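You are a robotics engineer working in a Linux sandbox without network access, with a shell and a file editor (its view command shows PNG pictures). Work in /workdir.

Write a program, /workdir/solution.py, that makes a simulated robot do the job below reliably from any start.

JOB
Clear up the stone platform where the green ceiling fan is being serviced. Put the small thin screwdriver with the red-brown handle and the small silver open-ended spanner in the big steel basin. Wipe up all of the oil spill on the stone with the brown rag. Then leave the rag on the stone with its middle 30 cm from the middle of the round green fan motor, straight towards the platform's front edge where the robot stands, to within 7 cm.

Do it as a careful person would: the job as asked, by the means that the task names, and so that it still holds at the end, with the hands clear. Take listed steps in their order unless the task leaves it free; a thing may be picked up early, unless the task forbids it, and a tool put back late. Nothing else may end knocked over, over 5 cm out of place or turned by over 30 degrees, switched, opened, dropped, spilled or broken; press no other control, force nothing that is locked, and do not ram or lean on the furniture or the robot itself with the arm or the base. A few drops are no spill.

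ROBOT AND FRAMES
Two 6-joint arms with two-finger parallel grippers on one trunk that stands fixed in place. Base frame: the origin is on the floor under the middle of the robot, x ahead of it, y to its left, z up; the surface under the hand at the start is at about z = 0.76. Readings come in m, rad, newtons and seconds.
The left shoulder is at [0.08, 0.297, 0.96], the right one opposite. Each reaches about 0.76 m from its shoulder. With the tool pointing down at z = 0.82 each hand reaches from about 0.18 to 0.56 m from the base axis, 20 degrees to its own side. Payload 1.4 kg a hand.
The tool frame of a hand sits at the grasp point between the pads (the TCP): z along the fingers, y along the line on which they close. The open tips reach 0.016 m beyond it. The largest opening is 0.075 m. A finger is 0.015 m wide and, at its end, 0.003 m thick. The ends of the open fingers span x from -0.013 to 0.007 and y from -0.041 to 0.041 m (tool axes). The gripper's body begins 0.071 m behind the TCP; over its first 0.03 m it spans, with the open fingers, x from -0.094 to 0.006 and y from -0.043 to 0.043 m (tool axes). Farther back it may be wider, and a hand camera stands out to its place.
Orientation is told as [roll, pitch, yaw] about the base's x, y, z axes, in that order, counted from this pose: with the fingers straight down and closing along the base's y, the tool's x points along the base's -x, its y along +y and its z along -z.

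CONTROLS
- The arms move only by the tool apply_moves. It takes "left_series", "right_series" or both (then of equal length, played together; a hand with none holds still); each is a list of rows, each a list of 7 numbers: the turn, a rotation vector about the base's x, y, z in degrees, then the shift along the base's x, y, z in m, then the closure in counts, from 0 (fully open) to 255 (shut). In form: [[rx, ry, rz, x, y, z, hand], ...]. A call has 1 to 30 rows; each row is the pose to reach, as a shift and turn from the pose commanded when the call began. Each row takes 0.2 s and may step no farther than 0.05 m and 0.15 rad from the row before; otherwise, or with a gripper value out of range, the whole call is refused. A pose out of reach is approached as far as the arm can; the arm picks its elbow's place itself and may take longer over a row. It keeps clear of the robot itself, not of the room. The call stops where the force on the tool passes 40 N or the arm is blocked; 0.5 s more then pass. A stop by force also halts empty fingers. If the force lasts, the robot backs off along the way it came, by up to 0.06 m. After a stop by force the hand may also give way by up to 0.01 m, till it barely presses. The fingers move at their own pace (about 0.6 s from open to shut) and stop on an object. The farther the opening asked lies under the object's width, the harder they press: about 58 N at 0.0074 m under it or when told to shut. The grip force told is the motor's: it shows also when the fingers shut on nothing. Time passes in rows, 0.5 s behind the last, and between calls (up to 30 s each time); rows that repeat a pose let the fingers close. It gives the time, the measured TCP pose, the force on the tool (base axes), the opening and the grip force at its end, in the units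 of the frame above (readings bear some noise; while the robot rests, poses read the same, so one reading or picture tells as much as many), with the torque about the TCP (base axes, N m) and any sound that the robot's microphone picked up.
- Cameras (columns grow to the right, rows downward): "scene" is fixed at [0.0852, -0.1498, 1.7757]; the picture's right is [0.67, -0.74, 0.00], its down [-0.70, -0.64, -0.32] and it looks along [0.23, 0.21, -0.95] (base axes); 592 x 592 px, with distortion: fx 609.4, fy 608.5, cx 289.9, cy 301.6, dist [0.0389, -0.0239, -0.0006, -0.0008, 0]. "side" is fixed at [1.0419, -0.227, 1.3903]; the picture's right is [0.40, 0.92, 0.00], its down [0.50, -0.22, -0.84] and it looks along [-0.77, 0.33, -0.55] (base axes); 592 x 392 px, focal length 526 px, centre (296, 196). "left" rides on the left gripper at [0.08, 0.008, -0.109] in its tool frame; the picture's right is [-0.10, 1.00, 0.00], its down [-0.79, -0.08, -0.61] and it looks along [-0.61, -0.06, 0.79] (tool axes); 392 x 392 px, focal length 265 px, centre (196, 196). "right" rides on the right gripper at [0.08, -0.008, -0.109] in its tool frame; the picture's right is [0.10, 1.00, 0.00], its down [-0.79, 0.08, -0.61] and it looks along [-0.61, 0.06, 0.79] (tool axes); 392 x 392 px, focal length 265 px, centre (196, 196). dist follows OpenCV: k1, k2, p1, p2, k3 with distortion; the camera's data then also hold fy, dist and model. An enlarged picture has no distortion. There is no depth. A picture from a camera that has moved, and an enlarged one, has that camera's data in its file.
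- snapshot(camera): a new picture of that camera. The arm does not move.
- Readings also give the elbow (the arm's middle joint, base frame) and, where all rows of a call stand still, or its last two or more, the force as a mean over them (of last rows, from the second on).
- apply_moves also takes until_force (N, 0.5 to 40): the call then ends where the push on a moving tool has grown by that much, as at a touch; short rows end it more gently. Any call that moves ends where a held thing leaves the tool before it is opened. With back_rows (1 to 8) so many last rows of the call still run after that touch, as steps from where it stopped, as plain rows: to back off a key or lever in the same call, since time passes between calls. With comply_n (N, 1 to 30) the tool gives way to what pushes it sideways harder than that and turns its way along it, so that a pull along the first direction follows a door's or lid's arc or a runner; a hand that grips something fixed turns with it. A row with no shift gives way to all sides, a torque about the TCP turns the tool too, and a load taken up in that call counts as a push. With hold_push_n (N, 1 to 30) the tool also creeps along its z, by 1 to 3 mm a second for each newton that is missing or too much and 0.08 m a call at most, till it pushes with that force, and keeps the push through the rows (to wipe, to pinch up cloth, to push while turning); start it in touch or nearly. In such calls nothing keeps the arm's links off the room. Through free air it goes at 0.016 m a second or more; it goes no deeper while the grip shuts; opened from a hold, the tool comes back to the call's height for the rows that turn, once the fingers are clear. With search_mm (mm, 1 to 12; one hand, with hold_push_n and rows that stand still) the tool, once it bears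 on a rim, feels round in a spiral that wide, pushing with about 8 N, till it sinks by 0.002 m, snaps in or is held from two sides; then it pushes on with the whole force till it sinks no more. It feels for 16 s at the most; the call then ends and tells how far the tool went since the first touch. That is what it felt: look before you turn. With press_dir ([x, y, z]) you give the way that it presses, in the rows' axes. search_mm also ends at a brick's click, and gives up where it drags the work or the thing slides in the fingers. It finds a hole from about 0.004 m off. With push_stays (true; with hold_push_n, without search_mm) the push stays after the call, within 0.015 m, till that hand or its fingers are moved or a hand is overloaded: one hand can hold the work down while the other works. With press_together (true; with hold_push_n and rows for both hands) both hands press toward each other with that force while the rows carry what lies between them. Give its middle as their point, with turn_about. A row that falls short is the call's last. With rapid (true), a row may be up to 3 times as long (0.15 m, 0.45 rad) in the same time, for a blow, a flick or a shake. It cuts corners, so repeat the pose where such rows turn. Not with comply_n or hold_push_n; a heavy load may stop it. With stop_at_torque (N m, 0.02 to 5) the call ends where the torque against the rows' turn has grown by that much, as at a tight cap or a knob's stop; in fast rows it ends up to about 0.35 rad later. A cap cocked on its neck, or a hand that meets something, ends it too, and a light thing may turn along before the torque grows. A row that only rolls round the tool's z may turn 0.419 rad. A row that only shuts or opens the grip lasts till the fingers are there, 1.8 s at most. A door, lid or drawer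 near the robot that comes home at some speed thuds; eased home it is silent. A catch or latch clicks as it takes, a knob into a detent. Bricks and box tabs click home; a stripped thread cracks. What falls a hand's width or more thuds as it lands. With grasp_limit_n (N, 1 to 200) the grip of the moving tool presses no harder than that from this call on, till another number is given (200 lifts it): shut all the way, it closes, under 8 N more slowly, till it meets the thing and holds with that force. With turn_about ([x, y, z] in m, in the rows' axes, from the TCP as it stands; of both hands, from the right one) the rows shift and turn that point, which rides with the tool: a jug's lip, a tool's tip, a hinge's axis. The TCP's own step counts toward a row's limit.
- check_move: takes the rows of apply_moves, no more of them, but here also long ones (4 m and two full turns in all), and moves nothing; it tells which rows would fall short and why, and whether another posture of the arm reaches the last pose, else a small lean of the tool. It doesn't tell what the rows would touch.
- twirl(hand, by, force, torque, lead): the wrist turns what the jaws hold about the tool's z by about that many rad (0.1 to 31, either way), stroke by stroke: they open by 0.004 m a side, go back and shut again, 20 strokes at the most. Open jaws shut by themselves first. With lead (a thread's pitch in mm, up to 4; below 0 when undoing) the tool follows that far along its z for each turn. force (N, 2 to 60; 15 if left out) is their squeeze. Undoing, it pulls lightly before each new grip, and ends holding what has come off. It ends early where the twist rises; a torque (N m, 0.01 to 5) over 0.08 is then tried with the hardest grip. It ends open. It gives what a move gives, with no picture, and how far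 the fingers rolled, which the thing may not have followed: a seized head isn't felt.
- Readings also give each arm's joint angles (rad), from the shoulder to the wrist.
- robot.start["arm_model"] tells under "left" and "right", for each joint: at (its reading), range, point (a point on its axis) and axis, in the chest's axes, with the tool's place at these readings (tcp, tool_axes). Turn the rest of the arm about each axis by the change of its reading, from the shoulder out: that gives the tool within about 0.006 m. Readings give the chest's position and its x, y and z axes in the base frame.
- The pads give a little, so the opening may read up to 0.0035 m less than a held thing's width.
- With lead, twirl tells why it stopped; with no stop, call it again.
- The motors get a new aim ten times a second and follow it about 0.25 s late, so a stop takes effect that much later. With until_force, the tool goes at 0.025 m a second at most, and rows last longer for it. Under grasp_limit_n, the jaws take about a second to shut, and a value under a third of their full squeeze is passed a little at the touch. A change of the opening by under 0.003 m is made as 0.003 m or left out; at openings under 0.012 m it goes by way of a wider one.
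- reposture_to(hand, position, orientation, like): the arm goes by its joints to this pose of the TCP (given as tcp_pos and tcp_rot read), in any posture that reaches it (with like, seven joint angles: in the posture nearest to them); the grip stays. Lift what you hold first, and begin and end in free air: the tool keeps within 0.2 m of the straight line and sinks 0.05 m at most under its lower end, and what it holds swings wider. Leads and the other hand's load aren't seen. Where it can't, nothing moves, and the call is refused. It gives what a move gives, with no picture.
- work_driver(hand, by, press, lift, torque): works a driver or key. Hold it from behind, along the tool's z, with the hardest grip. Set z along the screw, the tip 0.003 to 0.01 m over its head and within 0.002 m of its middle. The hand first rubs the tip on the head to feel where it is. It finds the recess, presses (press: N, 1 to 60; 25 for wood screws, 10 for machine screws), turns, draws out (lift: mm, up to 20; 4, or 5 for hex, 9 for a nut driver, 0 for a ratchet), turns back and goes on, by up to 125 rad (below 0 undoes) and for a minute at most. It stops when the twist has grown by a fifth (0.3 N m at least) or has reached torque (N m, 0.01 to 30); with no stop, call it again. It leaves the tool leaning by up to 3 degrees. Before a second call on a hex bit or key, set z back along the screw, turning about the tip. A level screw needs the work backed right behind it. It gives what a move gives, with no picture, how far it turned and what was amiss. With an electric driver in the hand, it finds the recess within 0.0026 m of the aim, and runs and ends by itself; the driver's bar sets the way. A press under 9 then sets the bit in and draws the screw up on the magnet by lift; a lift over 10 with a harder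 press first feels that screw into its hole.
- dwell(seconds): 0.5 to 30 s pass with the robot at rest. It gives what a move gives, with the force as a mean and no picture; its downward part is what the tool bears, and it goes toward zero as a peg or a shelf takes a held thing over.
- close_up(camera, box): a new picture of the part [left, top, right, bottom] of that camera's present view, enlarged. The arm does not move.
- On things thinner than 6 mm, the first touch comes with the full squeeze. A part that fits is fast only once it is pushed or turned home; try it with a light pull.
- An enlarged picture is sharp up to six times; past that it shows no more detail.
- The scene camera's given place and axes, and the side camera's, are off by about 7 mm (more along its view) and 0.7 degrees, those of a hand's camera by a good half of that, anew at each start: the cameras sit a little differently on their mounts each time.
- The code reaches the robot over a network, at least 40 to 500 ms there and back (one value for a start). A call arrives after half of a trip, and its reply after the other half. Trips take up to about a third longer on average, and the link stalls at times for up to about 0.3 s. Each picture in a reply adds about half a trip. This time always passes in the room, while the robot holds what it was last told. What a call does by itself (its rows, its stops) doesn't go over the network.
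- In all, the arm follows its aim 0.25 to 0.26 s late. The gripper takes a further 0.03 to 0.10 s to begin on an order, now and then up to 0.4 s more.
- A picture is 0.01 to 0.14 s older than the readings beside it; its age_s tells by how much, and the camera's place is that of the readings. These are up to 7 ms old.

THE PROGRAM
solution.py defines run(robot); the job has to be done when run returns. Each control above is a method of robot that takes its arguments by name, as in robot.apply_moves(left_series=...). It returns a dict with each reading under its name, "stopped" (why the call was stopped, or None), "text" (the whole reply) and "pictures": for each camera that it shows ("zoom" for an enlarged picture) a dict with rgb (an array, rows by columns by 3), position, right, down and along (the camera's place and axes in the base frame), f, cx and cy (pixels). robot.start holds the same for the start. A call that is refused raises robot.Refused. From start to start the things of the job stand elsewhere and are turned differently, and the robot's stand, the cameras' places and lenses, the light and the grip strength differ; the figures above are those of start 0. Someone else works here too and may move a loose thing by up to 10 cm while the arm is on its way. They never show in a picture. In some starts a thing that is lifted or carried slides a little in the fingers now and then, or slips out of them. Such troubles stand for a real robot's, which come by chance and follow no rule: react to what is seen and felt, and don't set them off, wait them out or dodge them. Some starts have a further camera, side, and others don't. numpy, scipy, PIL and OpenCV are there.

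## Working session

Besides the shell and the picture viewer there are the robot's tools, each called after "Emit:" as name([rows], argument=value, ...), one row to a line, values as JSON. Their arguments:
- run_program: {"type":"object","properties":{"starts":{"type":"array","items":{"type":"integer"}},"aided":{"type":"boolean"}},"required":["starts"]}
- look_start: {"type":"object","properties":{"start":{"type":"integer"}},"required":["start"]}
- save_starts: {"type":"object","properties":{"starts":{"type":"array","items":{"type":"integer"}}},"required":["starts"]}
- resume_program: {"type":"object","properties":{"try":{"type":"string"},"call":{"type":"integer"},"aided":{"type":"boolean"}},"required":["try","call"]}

Start 0 reads:
time: 0.0
left_tcp_pos: [0.2928, 0.2646, 1.0259]
left_tcp_rot: [0.005, 0.0, -0.004]
left_wrist_force: [0.0, 0.1, -0.4]
left_moment: [0.0, 0.02, 0.01]
left_grip_width: 0.0749
left_grip_force: 0.1
left_joint angles: [0.131, 0.04, 0.0, 1.602, 1.501, 1.576, 0.127]
left_elbow: [0.0901, 0.2959, 1.2239]
right_tcp_pos: [0.3978, -0.3023, 0.8839]
right_tcp_rot: [-0.004, -0.003, -0.002]
right_wrist_force: [-0.3, 0.5, 0.3]
right_moment: [0.0, -0.02, 0.02]
right_grip_width: 0.0749
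right_grip_force: 0.0
right_joint angles: [-0.005, 0.468, 0.0, 1.628, 1.042, 1.574, -0.003]
right_elbow: [0.1992, -0.3011, 1.196]
chest position: [-0.0002, 0.0, 0.9601]
chest axes: [[1.0, 0.0, 0.0], [0.0, 1.0, 0.0], [0.0, 0.0, 1.0]]
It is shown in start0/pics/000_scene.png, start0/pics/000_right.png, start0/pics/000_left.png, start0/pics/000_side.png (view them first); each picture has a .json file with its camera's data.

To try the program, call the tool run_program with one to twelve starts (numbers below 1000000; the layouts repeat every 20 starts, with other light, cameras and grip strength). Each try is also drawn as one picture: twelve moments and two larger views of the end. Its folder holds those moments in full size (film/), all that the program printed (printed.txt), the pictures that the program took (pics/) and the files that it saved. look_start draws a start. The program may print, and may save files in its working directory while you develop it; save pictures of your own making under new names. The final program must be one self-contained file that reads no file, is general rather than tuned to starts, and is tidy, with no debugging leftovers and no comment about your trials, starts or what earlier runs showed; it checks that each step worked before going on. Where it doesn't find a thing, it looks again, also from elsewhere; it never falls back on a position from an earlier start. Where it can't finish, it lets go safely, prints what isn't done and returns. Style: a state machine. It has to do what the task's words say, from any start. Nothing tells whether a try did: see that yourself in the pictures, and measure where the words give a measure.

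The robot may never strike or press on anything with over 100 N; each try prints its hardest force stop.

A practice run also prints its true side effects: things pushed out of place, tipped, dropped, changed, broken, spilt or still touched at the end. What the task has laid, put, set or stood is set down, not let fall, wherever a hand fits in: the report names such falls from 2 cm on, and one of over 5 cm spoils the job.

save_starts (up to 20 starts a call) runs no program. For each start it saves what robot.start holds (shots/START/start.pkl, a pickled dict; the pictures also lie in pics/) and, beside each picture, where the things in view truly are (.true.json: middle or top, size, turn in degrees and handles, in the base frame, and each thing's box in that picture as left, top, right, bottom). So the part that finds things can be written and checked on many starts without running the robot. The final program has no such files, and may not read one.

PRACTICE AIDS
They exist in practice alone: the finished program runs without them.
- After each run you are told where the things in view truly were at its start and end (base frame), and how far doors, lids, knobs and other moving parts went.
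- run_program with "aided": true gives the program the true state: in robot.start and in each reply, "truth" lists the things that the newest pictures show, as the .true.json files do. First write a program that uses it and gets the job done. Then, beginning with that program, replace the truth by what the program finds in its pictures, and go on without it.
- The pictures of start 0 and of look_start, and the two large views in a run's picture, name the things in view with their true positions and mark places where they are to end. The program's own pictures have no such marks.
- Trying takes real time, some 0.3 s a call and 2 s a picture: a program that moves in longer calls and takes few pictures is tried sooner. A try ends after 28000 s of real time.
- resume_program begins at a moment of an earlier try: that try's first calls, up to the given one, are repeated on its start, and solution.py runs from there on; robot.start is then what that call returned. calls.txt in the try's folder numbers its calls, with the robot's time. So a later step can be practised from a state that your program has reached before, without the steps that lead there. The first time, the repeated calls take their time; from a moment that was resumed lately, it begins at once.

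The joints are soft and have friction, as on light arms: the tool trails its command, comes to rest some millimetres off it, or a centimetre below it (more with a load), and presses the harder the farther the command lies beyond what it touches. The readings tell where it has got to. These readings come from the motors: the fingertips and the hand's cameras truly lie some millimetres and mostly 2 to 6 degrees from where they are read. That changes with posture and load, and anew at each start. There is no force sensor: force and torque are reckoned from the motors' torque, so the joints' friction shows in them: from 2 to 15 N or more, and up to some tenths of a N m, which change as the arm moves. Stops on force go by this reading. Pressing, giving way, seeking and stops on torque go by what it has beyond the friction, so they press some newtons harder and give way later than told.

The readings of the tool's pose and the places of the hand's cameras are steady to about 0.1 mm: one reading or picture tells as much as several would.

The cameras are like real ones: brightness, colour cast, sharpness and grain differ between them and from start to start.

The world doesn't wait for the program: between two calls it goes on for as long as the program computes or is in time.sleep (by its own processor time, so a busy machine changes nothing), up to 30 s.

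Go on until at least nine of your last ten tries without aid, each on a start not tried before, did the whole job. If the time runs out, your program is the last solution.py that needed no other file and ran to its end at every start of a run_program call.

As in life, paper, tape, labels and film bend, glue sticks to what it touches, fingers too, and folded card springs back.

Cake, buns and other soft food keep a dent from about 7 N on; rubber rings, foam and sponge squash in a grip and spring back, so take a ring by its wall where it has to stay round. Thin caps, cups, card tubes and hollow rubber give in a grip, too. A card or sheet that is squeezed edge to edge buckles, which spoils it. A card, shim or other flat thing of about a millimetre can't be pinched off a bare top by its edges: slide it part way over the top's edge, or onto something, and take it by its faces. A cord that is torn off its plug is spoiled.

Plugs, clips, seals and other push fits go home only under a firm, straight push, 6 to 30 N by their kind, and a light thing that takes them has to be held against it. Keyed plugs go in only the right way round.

```bash
cd /workdir; ls -laR . | head -60; for f in start0/pics/*.json; do echo $f; cat $f; echo; done; nproc; free -g; python3 -c "import cv2, scipy, numpy; print(cv2.__version__, scipy.__version__, numpy.__version__)"
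```

```text
.:
total 16
drwxr-xr-x  4 agent agent 4096 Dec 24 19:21 .
drwxr-xr-x 22 root  root  4096 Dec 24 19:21 ..
drwxr-xr-x  2 agent agent 4096 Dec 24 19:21 pics
drwxr-xr-x  3 agent agent 4096 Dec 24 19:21 start0

./pics:
total 8
drwxr-xr-x 2 agent agent 4096 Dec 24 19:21 .
drwxr-xr-x 4 agent agent 4096 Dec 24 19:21 ..

./start0:
total 12
drwxr-xr-x 3 agent agent 4096 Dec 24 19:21 .
drwxr-xr-x 4 agent agent 4096 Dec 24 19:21 ..
drwxr-xr-x 2 agent agent 4096 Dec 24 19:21 pics

./start0/pics:
total 1492
drwxr-xr-x 2 agent agent   4096 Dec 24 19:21 .
drwxr-xr-x 3 agent agent   4096 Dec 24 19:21 ..
-rw-r--r-- 1 agent agent    199 Jan  1  1970 000_left.json
-rw-r--r-- 1 agent agent 235272 Jan  1  1970 000_left.png
-rw-r--r-- 1 agent agent    199 Jan  1  1970 000_right.json
-rw-r--r-- 1 agent agent 281302 Jan  1  1970 000_right.png
-rw-r--r-- 1 agent agent    278 Jan  1  1970 000_scene.json
-rw-r--r-- 1 agent agent 593783 Jan  1  1970 000_scene.png
-rw-r--r-- 1 agent agent    197 Jan  1  1970 000_side.json
-rw-r--r-- 1 agent agent 386549 Jan  1  1970 000_side.png
start0/pics/000_left.json
{"position": [0.2119, 0.2733, 1.1355], "right": [0.1017, 0.9948, 0.0052], "down": [0.7861, -0.0835, 0.6124], "along": [0.6097, -0.0581, -0.7905], "f": 265.1, "cx": 196.0, "cy": 196.0, "age_s": 0.118}
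start0/pics/000_right.json
{"position": [0.3177, -0.3089, 0.993], "right": [-0.0952, 0.9954, -0.0029], "down": [0.7854, 0.0769, 0.6142], "along": [0.6116, 0.0562, -0.7892], "f": 265.1, "cx": 196.0, "cy": 196.0, "age_s": 0.107}
start0/pics/000_scene.json
{"position": [0.0852, -0.1498, 1.7757], "right": [0.6727, -0.7399, 0.0], "down": [-0.702, -0.6383, -0.3157], "along": [0.2336, 0.2124, -0.9489], "f": 609.4, "cx": 289.9, "cy": 301.6, "fy": 608.5, "dist": [0.0389, -0.0239, -0.0006, -0.0008, 0], "model": "radial", "age_s": 0.103}
start0/pics/000_side.json
{"position": [1.0419, -0.227, 1.3903], "right": [0.3983, 0.9172, 0.0], "down": [0.5013, -0.2177, -0.8374], "along": [-0.7681, 0.3336, -0.5465], "f": 526.1, "cx": 296.0, "cy": 196.0, "age_s": 0.105}
2
               total        used        free      shared  buff/cache   available
Mem:               3           0           3           0           0           3
Swap:              0           0           0
4.12.0 1.16.1 2.3.5
```

View /workdir/start0/pics/000_scene.png

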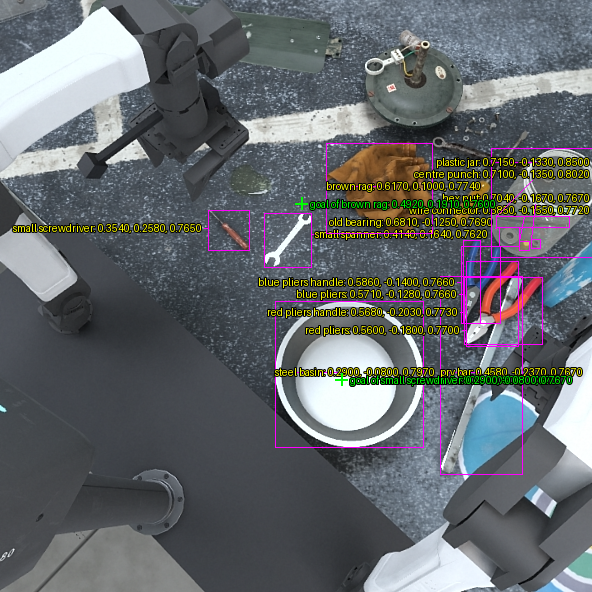

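View /workdir/start0/pics/000_side.png

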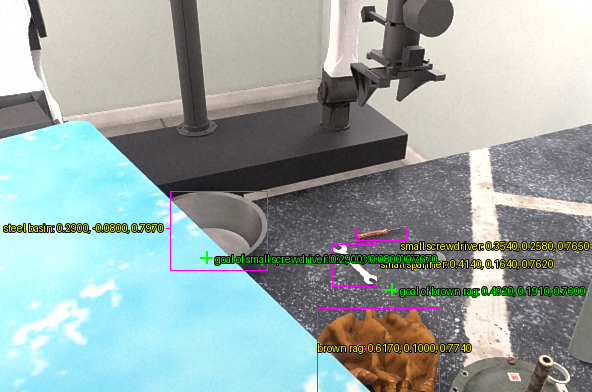

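View /workdir/start0/pics/000_left.png

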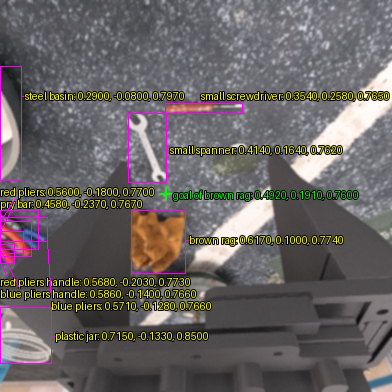

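View /workdir/start0/pics/000_right.png

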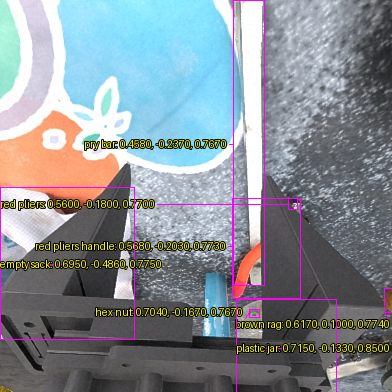

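Emit:
save_starts(starts=[0,1,2,3,4,5,6,7,8,9,10,11,12,13,14,15,16,17,18,19])

```text
shots/0: start.pkl, pics/000_scene.true.json, pics/000_right.true.json, pics/000_left.true.json, pics/000_side.true.json
shots/1: start.pkl, pics/000_scene.true.json, pics/000_right.true.json, pics/000_left.true.json, pics/000_side.true.json
shots/2: start.pkl, pics/000_scene.true.json, pics/000_right.true.json, pics/000_left.true.json, pics/000_side.true.json
shots/3: start.pkl, pics/000_scene.true.json, pics/000_right.true.json, pics/000_left.true.json, pics/000_side.true.json
shots/4: start.pkl, pics/000_scene.true.json, pics/000_right.true.json, pics/000_left.true.json, pics/000_side.true.json
shots/5: start.pkl, pics/000_scene.true.json, pics/000_right.true.json, pics/000_left.true.json, pics/000_side.true.json
shots/6: start.pkl, pics/000_scene.true.json, pics/000_right.true.json, pics/000_left.true.json, pics/000_side.true.json
shots/7: start.pkl, pics/000_scene.true.json, pics/000_right.true.json, pics/000_left.true.json, pics/000_side.true.json
shots/8: start.pkl, pics/000_scene.true.json, pics/000_right.true.json, pics/000_left.true.json, pics/000_side.true.json
shots/9: start.pkl, pics/000_scene.true.json, pics/000_right.true.json, pics/000_left.true.json, pics/000_side.true.json
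shots/10: start.pkl, pics/000_scene.true.json, pics/000_right.true.json, pics/000_left.true.json, pics/000_side.true.json
shots/11: start.pkl, pics/000_scene.true.json, pics/000_right.true.json, pics/000_left.true.json, pics/000_side.true.json
shots/12: start.pkl, pics/000_scene.true.json, pics/000_right.true.json, pics/000_left.true.json, pics/000_side.true.json
shots/13: start.pkl, pics/000_scene.true.json, pics/000_right.true.json, pics/000_left.true.json, pics/000_side.true.json
shots/14: start.pkl, pics/000_scene.true.json, pics/000_right.true.json, pics/000_left.true.json, pics/000_side.true.json
shots/15: start.pkl, pics/000_scene.true.json, pics/000_right.true.json, pics/000_left.true.json, pics/000_side.true.json
shots/16: start.pkl, pics/000_scene.true.json, pics/000_right.true.json, pics/000_left.true.json, pics/000_side.true.json
shots/17: start.pkl, pics/000_scene.true.json, pics/000_right.true.json, pics/000_left.true.json, pics/000_side.true.json
shots/18: start.pkl, pics/000_scene.true.json, pics/000_right.true.json, pics/000_left.true.json, pics/000_side.true.json
shots/19: start.pkl, pics/000_scene.true.json, pics/000_right.true.json, pics/000_left.true.json, pics/000_side.true.json
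```

```bash
cd /workdir; ls -R shots/0 shots/1; cat shots/0/pics/000_scene.true.json; echo; python3 -c "
import pickle
d=pickle.load(open('shots/0/start.pkl','rb'))
for k,v in d.items():
    if k=='pictures':
        for c,p in v.items(): print(c,{a:(b if a!='rgb' else b.shape) for a,b in p.items()})
    else: print(k,repr(v))
"
```

```text
shots/0:
pics
start.pkl

shots/0/pics:
000_left.json
000_left.png
000_left.true.json
000_right.json
000_right.png
000_right.true.json
000_scene.json
000_scene.png
000_scene.true.json
000_side.json
000_side.png
000_side.true.json

shots/1:
pics
start.pkl

shots/1/pics:
000_left.json
000_left.png
000_left.true.json
000_right.json
000_right.png
000_right.true.json
000_scene.json
000_scene.png
000_scene.true.json
000_side.json
000_side.png
000_side.true.json
{"time_s": 0.0, "things": [{"name": "small spanner", "centre": [0.414, 0.164, 0.762], "size": [0.122, 0.028, 0.005], "yaw": -173.0, "tilt": 0, "foot_top_z": [0.76, 0.765], "box": [264, 213, 311, 267]}, {"name": "steel basin", "centre": [0.29, -0.08, 0.797], "size": [0.232, 0.226, 0.075], "yaw": -90.0, "tilt": 0, "foot_top_z": [0.76, 0.835], "box": [275, 301, 423, 447]}, {"name": "small screwdriver", "centre": [0.354, 0.258, 0.765], "size": [0.108, 0.01, 0.01], "yaw": 86.0, "tilt": 0, "foot_top_z": [0.76, 0.77], "box": [208, 210, 249, 250]}, {"name": "brown rag", "centre": [0.617, 0.1, 0.774], "corners": [[0.71, 0.117, 0.777], [0.554, 0.198, 0.764], [0.546, 0.043, 0.761], [0.647, 0.022, 0.762]], "top_z": 0.8, "own_corners": [[0.55, 0.193, 0.761], [0.546, 0.043, 0.761], [0.664, 0.049, 0.761], [0.697, 0.115, 0.761]], "lies_open": 0.45, "box": [326, 143, 432, 233]}, {"name": "platform middle", "top": [0.5, 0.3, 0.76], "size": [0.32, 0.18], "yaw": -90.0}, {"name": "pry bar", "centre": [0.458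, -0.237, 0.767], "size": [0.365, 0.021, 0.014], "yaw": -162.0, "tilt": 0, "foot_top_z": [0.76, 0.774], "box": [440, 276, 522, 474]}, {"name": "red pliers handle", "centre": [0.568, -0.203, 0.773], "moves": "turns", "axis": [0.0, -0.14, -0.99], "pivot": [0.519, -0.189, 0.771], "now": -0.0, "shut_open": [0.0, 32.0], "box": [464, 277, 542, 344]}, {"name": "red pliers", "centre": [0.56, -0.18, 0.77], "size": [0.177, 0.047, 0.014], "yaw": -179.0, "tilt": 8, "foot_top_z": [0.759, 0.78], "box": [466, 261, 518, 346]}, {"name": "blue pliers handle", "centre": [0.586, -0.14, 0.766], "moves": "turns", "axis": [0.0, 0.0, -1.0], "pivot": [0.549, -0.144, 0.766], "now": 0.0, "shut_open": [0.0, 32.0], "box": [461, 246, 500, 323]}, {"name": "blue pliers", "centre": [0.571, -0.128, 0.766], "size": [0.156, 0.036, 0.012], "yaw": -159.0, "tilt": 0, "foot_top_z": [0.76, 0.772], "box": [463, 240, 480, 323]}, {"name": "wire connector", "centre": [0.685, -0.155, 0.772], "size": [0.015, 0.015, 0.017], "yaw": -90.0, "tilt": 0, "foot_top_z": [0.764, 0.781], "box": [519, 241, 529, 250]}, {"name": "old bearing", "centre": [0.681, -0.125, 0.769], "size": [0.032, 0.032, 0.01], "yaw": -90.0, "tilt": 0, "foot_top_z": [0.764, 0.774], "box": [499, 227, 519, 246]}, {"name": "hex nut", "centre": [0.704, -0.167, 0.767], "size": [0.014, 0.014, 0.006], "yaw": -65.0, "tilt": 0, "foot_top_z": [0.764, 0.77], "box": [531, 239, 540, 248]}, {"name": "centre punch", "centre": [0.71, -0.135, 0.802], "size": [0.128, 0.007, 0.008], "yaw": 104.0, "tilt": 36, "foot_top_z": [0.762, 0.843], "box": [496, 216, 569, 227]}, {"name": "plastic jar", "centre": [0.715, -0.133, 0.85], "size": [0.119, 0.116, 0.18], "yaw": -90.0, "tilt": 0, "foot_top_z": [0.76, 0.94], "box": [491, 148, 595, 257]}, {"name": "empty sack", "centre": [0.695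, -0.486, 0.775], "corners": [[0.883, -0.388, 0.772], [0.521, -0.368, 0.763], [0.533, -0.616, 0.76], [0.852, -0.645, 0.761]], "top_z": 0.807, "own_corners": [[0.521, -0.368, 0.763], [0.533, -0.616, 0.76], [0.852, -0.645, 0.761], [0.883, -0.388, 0.772]], "lies_open": 0.72}]}
stopped None
text 'time: 0.0\nleft_tcp_pos: [0.2928, 0.2646, 1.0259]\nleft_tcp_rot: [0.005, 0.0, -0.004]\nleft_wrist_force: [0.0, 0.1, -0.4]\nleft_moment: [0.0, 0.02, 0.01]\nleft_grip_width: 0.0749\nleft_grip_force: 0.1\nleft_joint angles: [0.131, 0.04, 0.0, 1.602, 1.501, 1.576, 0.127]\nleft_elbow: [0.0901, 0.2959, 1.2239]\nright_tcp_pos: [0.3978, -0.3023, 0.8839]\nright_tcp_rot: [-0.004, -0.003, -0.002]\nright_wrist_force: [-0.3, 0.5, 0.3]\nright_moment: [0.0, -0.02, 0.02]\nright_grip_width: 0.0749\nright_grip_force: 0.0\nright_joint angles: [-0.005, 0.468, 0.0, 1.628, 1.042, 1.574, -0.003]\nright_elbow: [0.1992, -0.3011, 1.196]\nchest position: [-0.0002, 0.0, 0.9601]\nchest axes: [[1.0, 0.0, 0.0], [0.0, 1.0, 0.0], [0.0, 0.0, 1.0]]'
time 0.0
left_tcp_pos [0.2928, 0.2646, 1.0259]
left_tcp_rot [0.005, 0.0, -0.004]
left_wrist_force [0.0, 0.1, -0.4]
left_moment [0.0, 0.02, 0.01]
left_grip_width 0.0749
left_grip_force 0.1
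left_joint angles [0.131, 0.04, 0.0, 1.602, 1.501, 1.576, 0.127]
left_elbow [0.0901, 0.2959, 1.2239]
right_tcp_pos [0.3978, -0.3023, 0.8839]
right_tcp_rot [-0.004, -0.003, -0.002]
right_wrist_force [-0.3, 0.5, 0.3]
right_moment [0.0, -0.02, 0.02]
right_grip_width 0.0749
right_grip_force 0.0
right_joint angles [-0.005, 0.468, 0.0, 1.628, 1.042, 1.574, -0.003]
right_elbow [0.1992, -0.3011, 1.196]
chest position [-0.0002, 0.0, 0.9601]
chest axes [[1.0, 0.0, 0.0], [0.0, 1.0, 0.0], [0.0, 0.0, 1.0]]
scene {'position': array([ 0.0852, -0.1498,  1.7757]), 'right': array([ 0.6727, -0.7399,  0.    ]), 'down': array([-0.702 , -0.6383, -0.3157]), 'along': array([ 0.2336,  0.2124, -0.9489]), 'f': 609.4, 'cx': 289.9, 'cy': 301.6, 'fy': 608.5, 'dist': array([ 0.0389, -0.0239, -0.0006, -0.0008,  0.    ]), 'model': 'radial', 'age_s': 0.103, 'rgb': (592, 592, 3)}
right {'position': array([ 0.3177, -0.3089,  0.993 ]), 'right': array([-0.0952,  0.9954, -0.0029]), 'down': array([0.7854, 0.0769, 0.6142]), 'along': array([ 0.6116,  0.0562, -0.7892]), 'f': 265.1, 'cx': 196.0, 'cy': 196.0, 'age_s': 0.107, 'rgb': (392, 392, 3)}
left {'position': array([0.2119, 0.2733, 1.1355]), 'right': array([0.1017, 0.9948, 0.0052]), 'down': array([ 0.7861, -0.0835,  0.6124]), 'along': array([ 0.6097, -0.0581, -0.7905]), 'f': 265.1, 'cx': 196.0, 'cy': 196.0, 'age_s': 0.118, 'rgb': (392, 392, 3)}
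side {'position': array([ 1.0419, -0.227 ,  1.3903]), 'right': array([0.3983, 0.9172, 0.    ]), 'down': array([ 0.5013, -0.2177, -0.8374]), 'along': array([-0.7681,  0.3336, -0.5465]), 'f': 526.1, 'cx': 296.0, 'cy': 196.0, 'age_s': 0.105, 'rgb': (392, 592, 3)}
arm_model {'left': {'at': [0.13055, 0.03997, 0.0, 1.60151, 1.50011, 1.57568, 0.12776], 'range': [[-2.58309, 3.01942], [-1.53589, 2.05949], [0.0, 0.0], [0.03491, 3.05433], [-1.53589, 1.53589], [0.03491, 3.10669], [-2.05949, 2.05949]], 'point': [[0.06, 0.3, -0.0409], [0.0798, 0.2974, 0.0], [0.0798, 0.2974, 0.0], [0.0903, 0.296, 0.2638], [0.3368, 0.2636, 0.3064], [0.376, 0.2585, 0.2324], [0.3368, 0.2638, 0.1971]], 'axis': [[0.0, 0.0, -1.0], [0.1302, 0.9915, 0.0], [0.0, 0.0, 0.0], [0.1302, 0.9915, 0.0], [0.1302, 0.9915, 0.0], [0.9915, -0.1302, 0.0001], [-0.0007, -0.0049, 1.0]], 'slides': [False, False, False, False, False, False, False], 'tcp': [0.2929, 0.2646, 0.066], 'tool_axes': [[-1.0, 0.0028, -0.0007], [0.0028, 1.0, 0.0049], [0.0007, 0.0049, -1.0]]}, 'right': {'at': [-0.00454, 0.46792, 0.0, 1.62839, 1.04231, 1.57376, -0.00349], 'range': [[-2.58309, 3.01942], [-1.53589, 2.05949], [0.0, 0.0], [0.03491, 3.05433], [-1.53589, 1.53589], [0.03491, 3.10669], [-2.05949, 2.05949]], 'point': [[0.06, -0.3, -0.0409], [0.08, -0.3001, 0.0], [0.08, -0.3001, 0.0], [0.1991, -0.3006, 0.2356], [0.4411, -0.3017, 0.1646], [0.4808, -0.3019, 0.0907], [0.4414, -0.3019, 0.0553]], 'axis': [[0.0, 0.0, 1.0], [0.0046, 1.0, 0.0], [0.0, 0.0, 0.0], [0.0046, 1.0, 0.0], [0.0046, 1.0, 0.0], [-1.0, 0.0046, -0.0029], [0.0029, -0.003, -1.0]], 'slides': [False, False, False, False, False, False, False], 'tcp': [0.3978, -0.3022, -0.0758], 'tool_axes': [[-1.0, 0.0012, -0.0029], [0.0012, 1.0, -0.003], [0.0029, -0.003, -1.0]]}}
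```

```bash
cd /workdir; mkdir -p dev; cat > dev/sheet.py <<'E'
import pickle,numpy as np,cv2,json
ims=[]
for s in range(20):
    d=pickle.load(open(f'shots/{s}/start.pkl','rb'))
    im=d['pictures']['scene']['rgb'].copy()
    cv2.putText(im,str(s),(5,25),0,0.9,(255,255,0),2)
    ims.append(im)
    t={x['name']:x for x in json.load(open(f'shots/{s}/pics/000_scene.true.json'))['things']}
    print(s,list(d['pictures']),'L',d['left_tcp_pos'],d['left_tcp_rot'],'R',d['right_tcp_pos'],d['right_tcp_rot'], d['pictures']['scene']['position'], d['pictures']['scene']['f'],im.shape)
    for n in ['small spanner','small screwdriver','steel basin','brown rag','platform middle']:
        x=t.get(n)
        if x: print('    ',n,x.get('centre',x.get('top')),x.get('size'),x.get('yaw'),x.get('top_z'),x.get('lies_open'))
        else: print('    ',n,'NOT')
for k in range(5):
    a=np.vstack([np.hstack(ims[4*k:4*k+2]),np.hstack(ims[4*k+2:4*k+4])])
    cv2.imwrite(f'dev/sheet{k}.png',a[:,:,::-1])
E
python3 dev/sheet.py
```

```text
0 ['scene', 'right', 'left', 'side'] L [0.2928, 0.2646, 1.0259] [0.005, 0.0, -0.004] R [0.3978, -0.3023, 0.8839] [-0.004, -0.003, -0.002] [ 0.0852 -0.1498  1.7757] 609.4 (592, 592, 3)
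     small spanner [0.414, 0.164, 0.762] [0.122, 0.028, 0.005] -173.0 None None
     small screwdriver [0.354, 0.258, 0.765] [0.108, 0.01, 0.01] 86.0 None None
     steel basin [0.29, -0.08, 0.797] [0.232, 0.226, 0.075] -90.0 None None
     brown rag [0.617, 0.1, 0.774] None None 0.8 0.45
     platform middle [0.5, 0.3, 0.76] [0.32, 0.18] -90.0 None None
1 ['scene', 'right', 'left', 'side'] L [0.3264, 0.2735, 1.0262] [0.005, 0.0, 0.0] R [0.2621, -0.0748, 1.0262] [0.007, -0.002, 0.002] [-0.0068  0.1768  2.1182] 798.9 (592, 592, 3)
     small spanner [0.387, 0.129, 0.762] [0.122, 0.028, 0.005] 106.0 None None
     small screwdriver [0.285, 0.084, 0.765] [0.108, 0.01, 0.01] 108.0 None None
     steel basin [0.29, -0.13, 0.797] [0.232, 0.226, 0.075] -90.0 None None
     brown rag [0.617, 0.05, 0.774] None None 0.8 0.45
     platform middle [0.5, 0.25, 0.76] [0.32, 0.18] -90.0 None None
2 ['scene', 'right', 'left', 'side'] L [0.2851, 0.1711, 1.0259] [-0.007, 0.004, -0.002] R [0.2491, -0.1099, 1.0267] [0.01, 0.0, 0.002] [0.3454 0.122  1.798 ] 567.6 (592, 592, 3)
     small spanner [0.483, -0.034, 0.762] [0.122, 0.028, 0.005] 117.0 None None
     small screwdriver [0.232, 0.089, 0.765] [0.108, 0.01, 0.01] -162.0 None None
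     steel basin [0.29, -0.18, 0.797] [0.232, 0.226, 0.075] -90.0 None None
     brown rag [0.617, 0.0, 0.774] None None 0.8 0.45
     platform middle [0.5, 0.2, 0.76] [0.32, 0.18] -90.0 None None
3 ['scene', 'right', 'left', 'side'] L [0.3104, 0.246, 1.026] [0.005, -0.005, 0.0] R [0.2617, -0.0797, 1.0258] [-0.004, -0.004, 0.005] [0.6935 0.0423 2.1319] 798.9 (592, 592, 3)
     small spanner [0.509, 0.046, 0.762] [0.122, 0.028, 0.005] 143.0 None None
     small screwdriver [0.395, 0.163, 0.765] [0.108, 0.01, 0.01] -47.0 None None
     steel basin [0.39, -0.13, 0.797] [0.232, 0.226, 0.075] -90.0 None None
     brown rag [0.717, 0.049, 0.774] None None 0.8 0.45
     platform middle [0.6, 0.25, 0.76] [0.32, 0.18] -90.0 None None
4 ['scene', 'right', 'left', 'side'] L [0.3154, 0.2446, 1.0232] [-0.003, -0.016, 0.0] R [0.2635, -0.0813, 1.0262] [0.014, -0.021, 0.002] [ 0.364  -0.1237  1.7785] 582.8 (592, 592, 3)
     small spanner [0.449, 0.075, 0.762] [0.122, 0.028, 0.005] 94.0 None None
     small screwdriver [0.352, 0.146, 0.765] [0.108, 0.01, 0.01] -100.0 None None
     steel basin [0.39, -0.13, 0.797] [0.232, 0.226, 0.075] -90.0 None None
     brown rag [0.717, 0.049, 0.774] None None 0.8 0.45
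     platform middle [0.6, 0.25, 0.76] [0.32, 0.18] -90.0 None None
5 ['scene', 'right', 'left', 'side'] L [0.3177, 0.2325, 1.0267] [-0.007, -0.002, -0.002] R [0.394, -0.3, 0.8845] [-0.007, 0.012, 0.007] [ 0.2464 -0.0706  1.8077] 533.0 (592, 592, 3)
     small spanner [0.395, 0.067, 0.762] [0.122, 0.028, 0.005] 21.0 None None
     small screwdriver [0.358, 0.147, 0.765] [0.108, 0.01, 0.01] -162.0 None None
     steel basin [0.29, -0.13, 0.797] [0.232, 0.226, 0.075] -90.0 None None
     brown rag [0.617, 0.05, 0.774] None None 0.8 0.45
     platform middle [0.5, 0.25, 0.76] [0.32, 0.18] -90.0 None None
6 ['scene', 'right', 'left', 'side'] L [0.278, 0.2818, 1.0257] [0.005, -0.002, 0.0] R [0.3968, -0.3023, 0.8842] [-0.003, 0.002, 0.0] [ 0.6627 -0.1128  1.8091] 627.8 (592, 592, 3)
     small spanner [0.46, 0.159, 0.762] [0.122, 0.028, 0.005] -130.0 None None
     small screwdriver [0.462, 0.389, 0.765] [0.108, 0.01, 0.01] 103.0 None None
     steel basin [0.39, -0.03, 0.797] [0.232, 0.226, 0.075] -90.0 None None
     brown rag [0.717, 0.15, 0.774] None None 0.8 0.45
     platform middle [0.6, 0.35, 0.76] [0.32, 0.18] -90.0 None None
7 ['scene', 'right', 'left', 'side'] L [0.276, 0.2818, 1.0258] [-0.005, -0.002, 0.002] R [0.3982, -0.3029, 0.8846] [-0.005, -0.003, 0.0] [ 0.5561 -0.1885  1.809 ] 568.8 (592, 592, 3)
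     small spanner [0.557, 0.106, 0.762] [0.122, 0.028, 0.005] 103.0 None None
     small screwdriver [0.378, 0.16, 0.765] [0.108, 0.01, 0.01] -68.0 None None
     steel basin [0.39, -0.03, 0.797] [0.232, 0.226, 0.075] -90.0 None None
     brown rag [0.717, 0.15, 0.774] None None 0.8 0.45
     platform middle [0.6, 0.35, 0.76] [0.32, 0.18] -90.0 None None
8 ['scene', 'right', 'left', 'side'] L [0.2585, 0.0911, 1.0264] [0.0, -0.009, -0.003] R [0.2619, -0.4617, 1.0247] [-0.016, 0.0, 0.0] [ 0.2607 -0.067   1.8636] 571.7 (592, 592, 3)
     small spanner [0.458, -0.131, 0.762] [0.122, 0.028, 0.005] -92.0 None None
     small screwdriver [0.322, 0.042, 0.765] [0.108, 0.01, 0.01] 138.0 None None
     steel basin [0.29, -0.18, 0.797] [0.232, 0.226, 0.075] -90.0 None None
     brown rag [0.617, 0.0, 0.774] None None 0.8 0.45
     platform middle [0.5, 0.2, 0.76] [0.32, 0.18] -90.0 None None
9 ['scene', 'right', 'left', 'side'] L [0.3025, 0.2526, 1.0264] [-0.009, 0.0, 0.0] R [0.3972, -0.2997, 0.8842] [-0.007, 0.0, 0.007] [0.6434 0.0357 1.8157] 651.1 (592, 592, 3)
     small spanner [0.566, 0.097, 0.762] [0.122, 0.028, 0.005] -6.0 None None
     small screwdriver [0.378, 0.311, 0.765] [0.108, 0.01, 0.01] 118.0 None None
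     steel basin [0.39, -0.08, 0.797] [0.232, 0.226, 0.075] -90.0 None None
     brown rag [0.717, 0.1, 0.774] None None 0.8 0.45
     platform middle [0.6, 0.3, 0.76] [0.32, 0.18] -90.0 None None
10 ['scene', 'right', 'left', 'side'] L [0.2881, 0.2703, 1.0262] [-0.007, -0.011, 0.004] R [0.3978, -0.2972, 0.8845] [0.009, -0.005, 0.011] [ 0.1312 -0.0291  1.8133] 644.6 (592, 592, 3)
     small spanner [0.526, 0.167, 0.762] [0.122, 0.028, 0.005] 160.0 None None
     small screwdriver [0.321, 0.264, 0.765] [0.108, 0.01, 0.01] 135.0 None None
     steel basin [0.39, -0.03, 0.797] [0.232, 0.226, 0.075] -90.0 None None
     brown rag [0.717, 0.15, 0.774] None None 0.8 0.45
     platform middle [0.6, 0.35, 0.76] [0.32, 0.18] -90.0 None None
11 ['scene', 'right', 'left', 'side'] L [0.2505, 0.1065, 1.0266] [-0.009, 0.0, -0.004] R [0.2582, -0.0894, 1.0259] [-0.005, -0.003, 0.005] [ 0.4389 -0.1828  1.7737] 629.6 (592, 592, 3)
     small spanner [0.524, 0.073, 0.762] [0.122, 0.028, 0.005] 153.0 None None
     small screwdriver [0.403, 0.018, 0.765] [0.108, 0.01, 0.01] -142.0 None None
     steel basin [0.39, -0.18, 0.797] [0.232, 0.226, 0.075] -90.0 None None
     brown rag [0.717, -0.001, 0.774] None None 0.8 0.45
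     platform middle [0.6, 0.2, 0.76] [0.32, 0.18] -90.0 None None
12 ['scene', 'right', 'left', 'side'] L [0.3192, 0.2314, 1.0263] [-0.007, -0.003, -0.002] R [0.3993, -0.2995, 0.8845] [-0.005, -0.009, 0.011] [ 0.3656 -0.1869  1.8058] 638.1 (592, 592, 3)
     small spanner [0.534, 0.221, 0.762] [0.122, 0.028, 0.005] 147.0 None None
     small screwdriver [0.447, 0.169, 0.765] [0.108, 0.01, 0.01] -94.0 None None
     steel basin [0.44, -0.03, 0.797] [0.232, 0.226, 0.075] -90.0 None None
     brown rag [0.767, 0.15, 0.774] None None 0.8 0.45
     platform middle [0.65, 0.35, 0.76] [0.32, 0.18] -90.0 None None
13 ['scene', 'right', 'left', 'side'] L [0.2838, 0.1765, 1.0259] [0.005, 0.0, -0.003] R [0.2598, -0.0803, 1.0264] [0.005, 0.003, 0.002] [ 0.5168 -0.1803  1.7734] 633.6 (592, 592, 3)
     small spanner [0.558, 0.103, 0.762] [0.122, 0.028, 0.005] 84.0 None None
     small screwdriver [0.406, 0.206, 0.765] [0.108, 0.01, 0.01] 117.0 None None
     steel basin [0.39, -0.13, 0.797] [0.232, 0.226, 0.075] -90.0 None None
     brown rag [0.717, 0.049, 0.774] None None 0.8 0.45
     platform middle [0.6, 0.25, 0.76] [0.32, 0.18] -90.0 None None
14 ['scene', 'right', 'left', 'side'] L [0.2742, 0.1882, 1.0262] [-0.007, 0.004, -0.003] R [0.2836, -0.4333, 1.0235] [-0.012, 0.002, -0.004] [0.5245 0.1124 1.8608] 614.1 (592, 592, 3)
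     small spanner [0.51, -0.046, 0.762] [0.122, 0.028, 0.005] -123.0 None None
     small screwdriver [0.373, 0.14, 0.765] [0.108, 0.01, 0.01] -129.0 None None
     steel basin [0.34, -0.13, 0.797] [0.232, 0.226, 0.075] -90.0 None None
     brown rag [0.667, 0.049, 0.774] None None 0.8 0.45
     platform middle [0.55, 0.25, 0.76] [0.32, 0.18] -90.0 None None
15 ['scene', 'right', 'left', 'side'] L [0.2949, 0.1587, 1.0268] [0.0, -0.01, -0.002] R [0.2624, -0.0688, 1.0253] [0.009, 0.003, 0.005] [ 0.5378 -0.0258  1.7727] 608.1 (592, 592, 3)
     small spanner [0.414, 0.047, 0.762] [0.122, 0.028, 0.005] 154.0 None None
     small screwdriver [0.293, 0.002, 0.765] [0.108, 0.01, 0.01] -119.0 None None
     steel basin [0.29, -0.18, 0.797] [0.232, 0.226, 0.075] -90.0 None None
     brown rag [0.617, 0.0, 0.774] None None 0.8 0.45
     platform middle [0.5, 0.2, 0.76] [0.32, 0.18] -90.0 None None
16 ['scene', 'right', 'left', 'side'] L [0.3082, 0.2459, 1.0258] [-0.007, -0.002, 0.0] R [0.3945, -0.2992, 0.8845] [-0.005, 0.01, 0.01] [0.7096 0.155  1.7823] 607.2 (592, 592, 3)
     small spanner [0.55, 0.093, 0.762] [0.122, 0.028, 0.005] -101.0 None None
     small screwdriver [0.325, 0.303, 0.765] [0.108, 0.01, 0.01] 66.0 None None
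     steel basin [0.39, -0.08, 0.797] [0.232, 0.226, 0.075] -90.0 None None
     brown rag [0.717, 0.1, 0.774] None None 0.8 0.45
     platform middle [0.6, 0.3, 0.76] [0.32, 0.18] -90.0 None None
17 ['scene', 'right', 'left', 'side'] L [0.3178, 0.2765, 1.0266] [0.003, -0.005, 0.0] R [0.3984, -0.3032, 0.8845] [-0.009, -0.004, 0.0] [0.4969 0.0339 1.8409] 622.3 (592, 592, 3)
     small spanner [0.577, 0.17, 0.762] [0.122, 0.028, 0.005] 72.0 None None
     small screwdriver [0.47, 0.101, 0.765] [0.108, 0.01, 0.01] -50.0 None None
     steel basin [0.39, -0.08, 0.797] [0.232, 0.226, 0.075] -90.0 None None
     brown rag [0.717, 0.1, 0.774] None None 0.8 0.45
     platform middle [0.6, 0.3, 0.76] [0.32, 0.18] -90.0 None None
18 ['scene', 'right', 'left', 'side'] L [0.2914, 0.1593, 1.0264] [-0.005, 0.005, -0.005] R [0.2573, -0.0936, 1.0264] [0.002, -0.006, 0.002] [ 0.5463 -0.1346  1.7648] 637.9 (592, 592, 3)
     small spanner [0.57, -0.054, 0.762] [0.122, 0.028, 0.005] 61.0 None None
     small screwdriver [0.309, 0.083, 0.765] [0.108, 0.01, 0.01] 147.0 None None
     steel basin [0.39, -0.13, 0.797] [0.232, 0.226, 0.075] -90.0 None None
     brown rag [0.717, 0.049, 0.774] None None 0.8 0.45
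     platform middle [0.6, 0.25, 0.76] [0.32, 0.18] -90.0 None None
19 ['scene', 'right', 'left', 'side'] L [0.3153, 0.2373, 1.0263] [0.005, -0.002, -0.004] R [0.3979, -0.3025, 0.8846] [-0.005, -0.004, -0.002] [0.5641 0.1875 1.8036] 599.2 (592, 592, 3)
     small spanner [0.439, 0.149, 0.762] [0.122, 0.028, 0.005] 166.0 None None
     small screwdriver [0.216, 0.143, 0.765] [0.108, 0.01, 0.01] -128.0 None None
     steel basin [0.29, -0.08, 0.797] [0.232, 0.226, 0.075] -90.0 None None
     brown rag [0.617, 0.1, 0.774] None None 0.8 0.45
     platform middle [0.5, 0.3, 0.76] [0.32, 0.18] -90.0 None None
```

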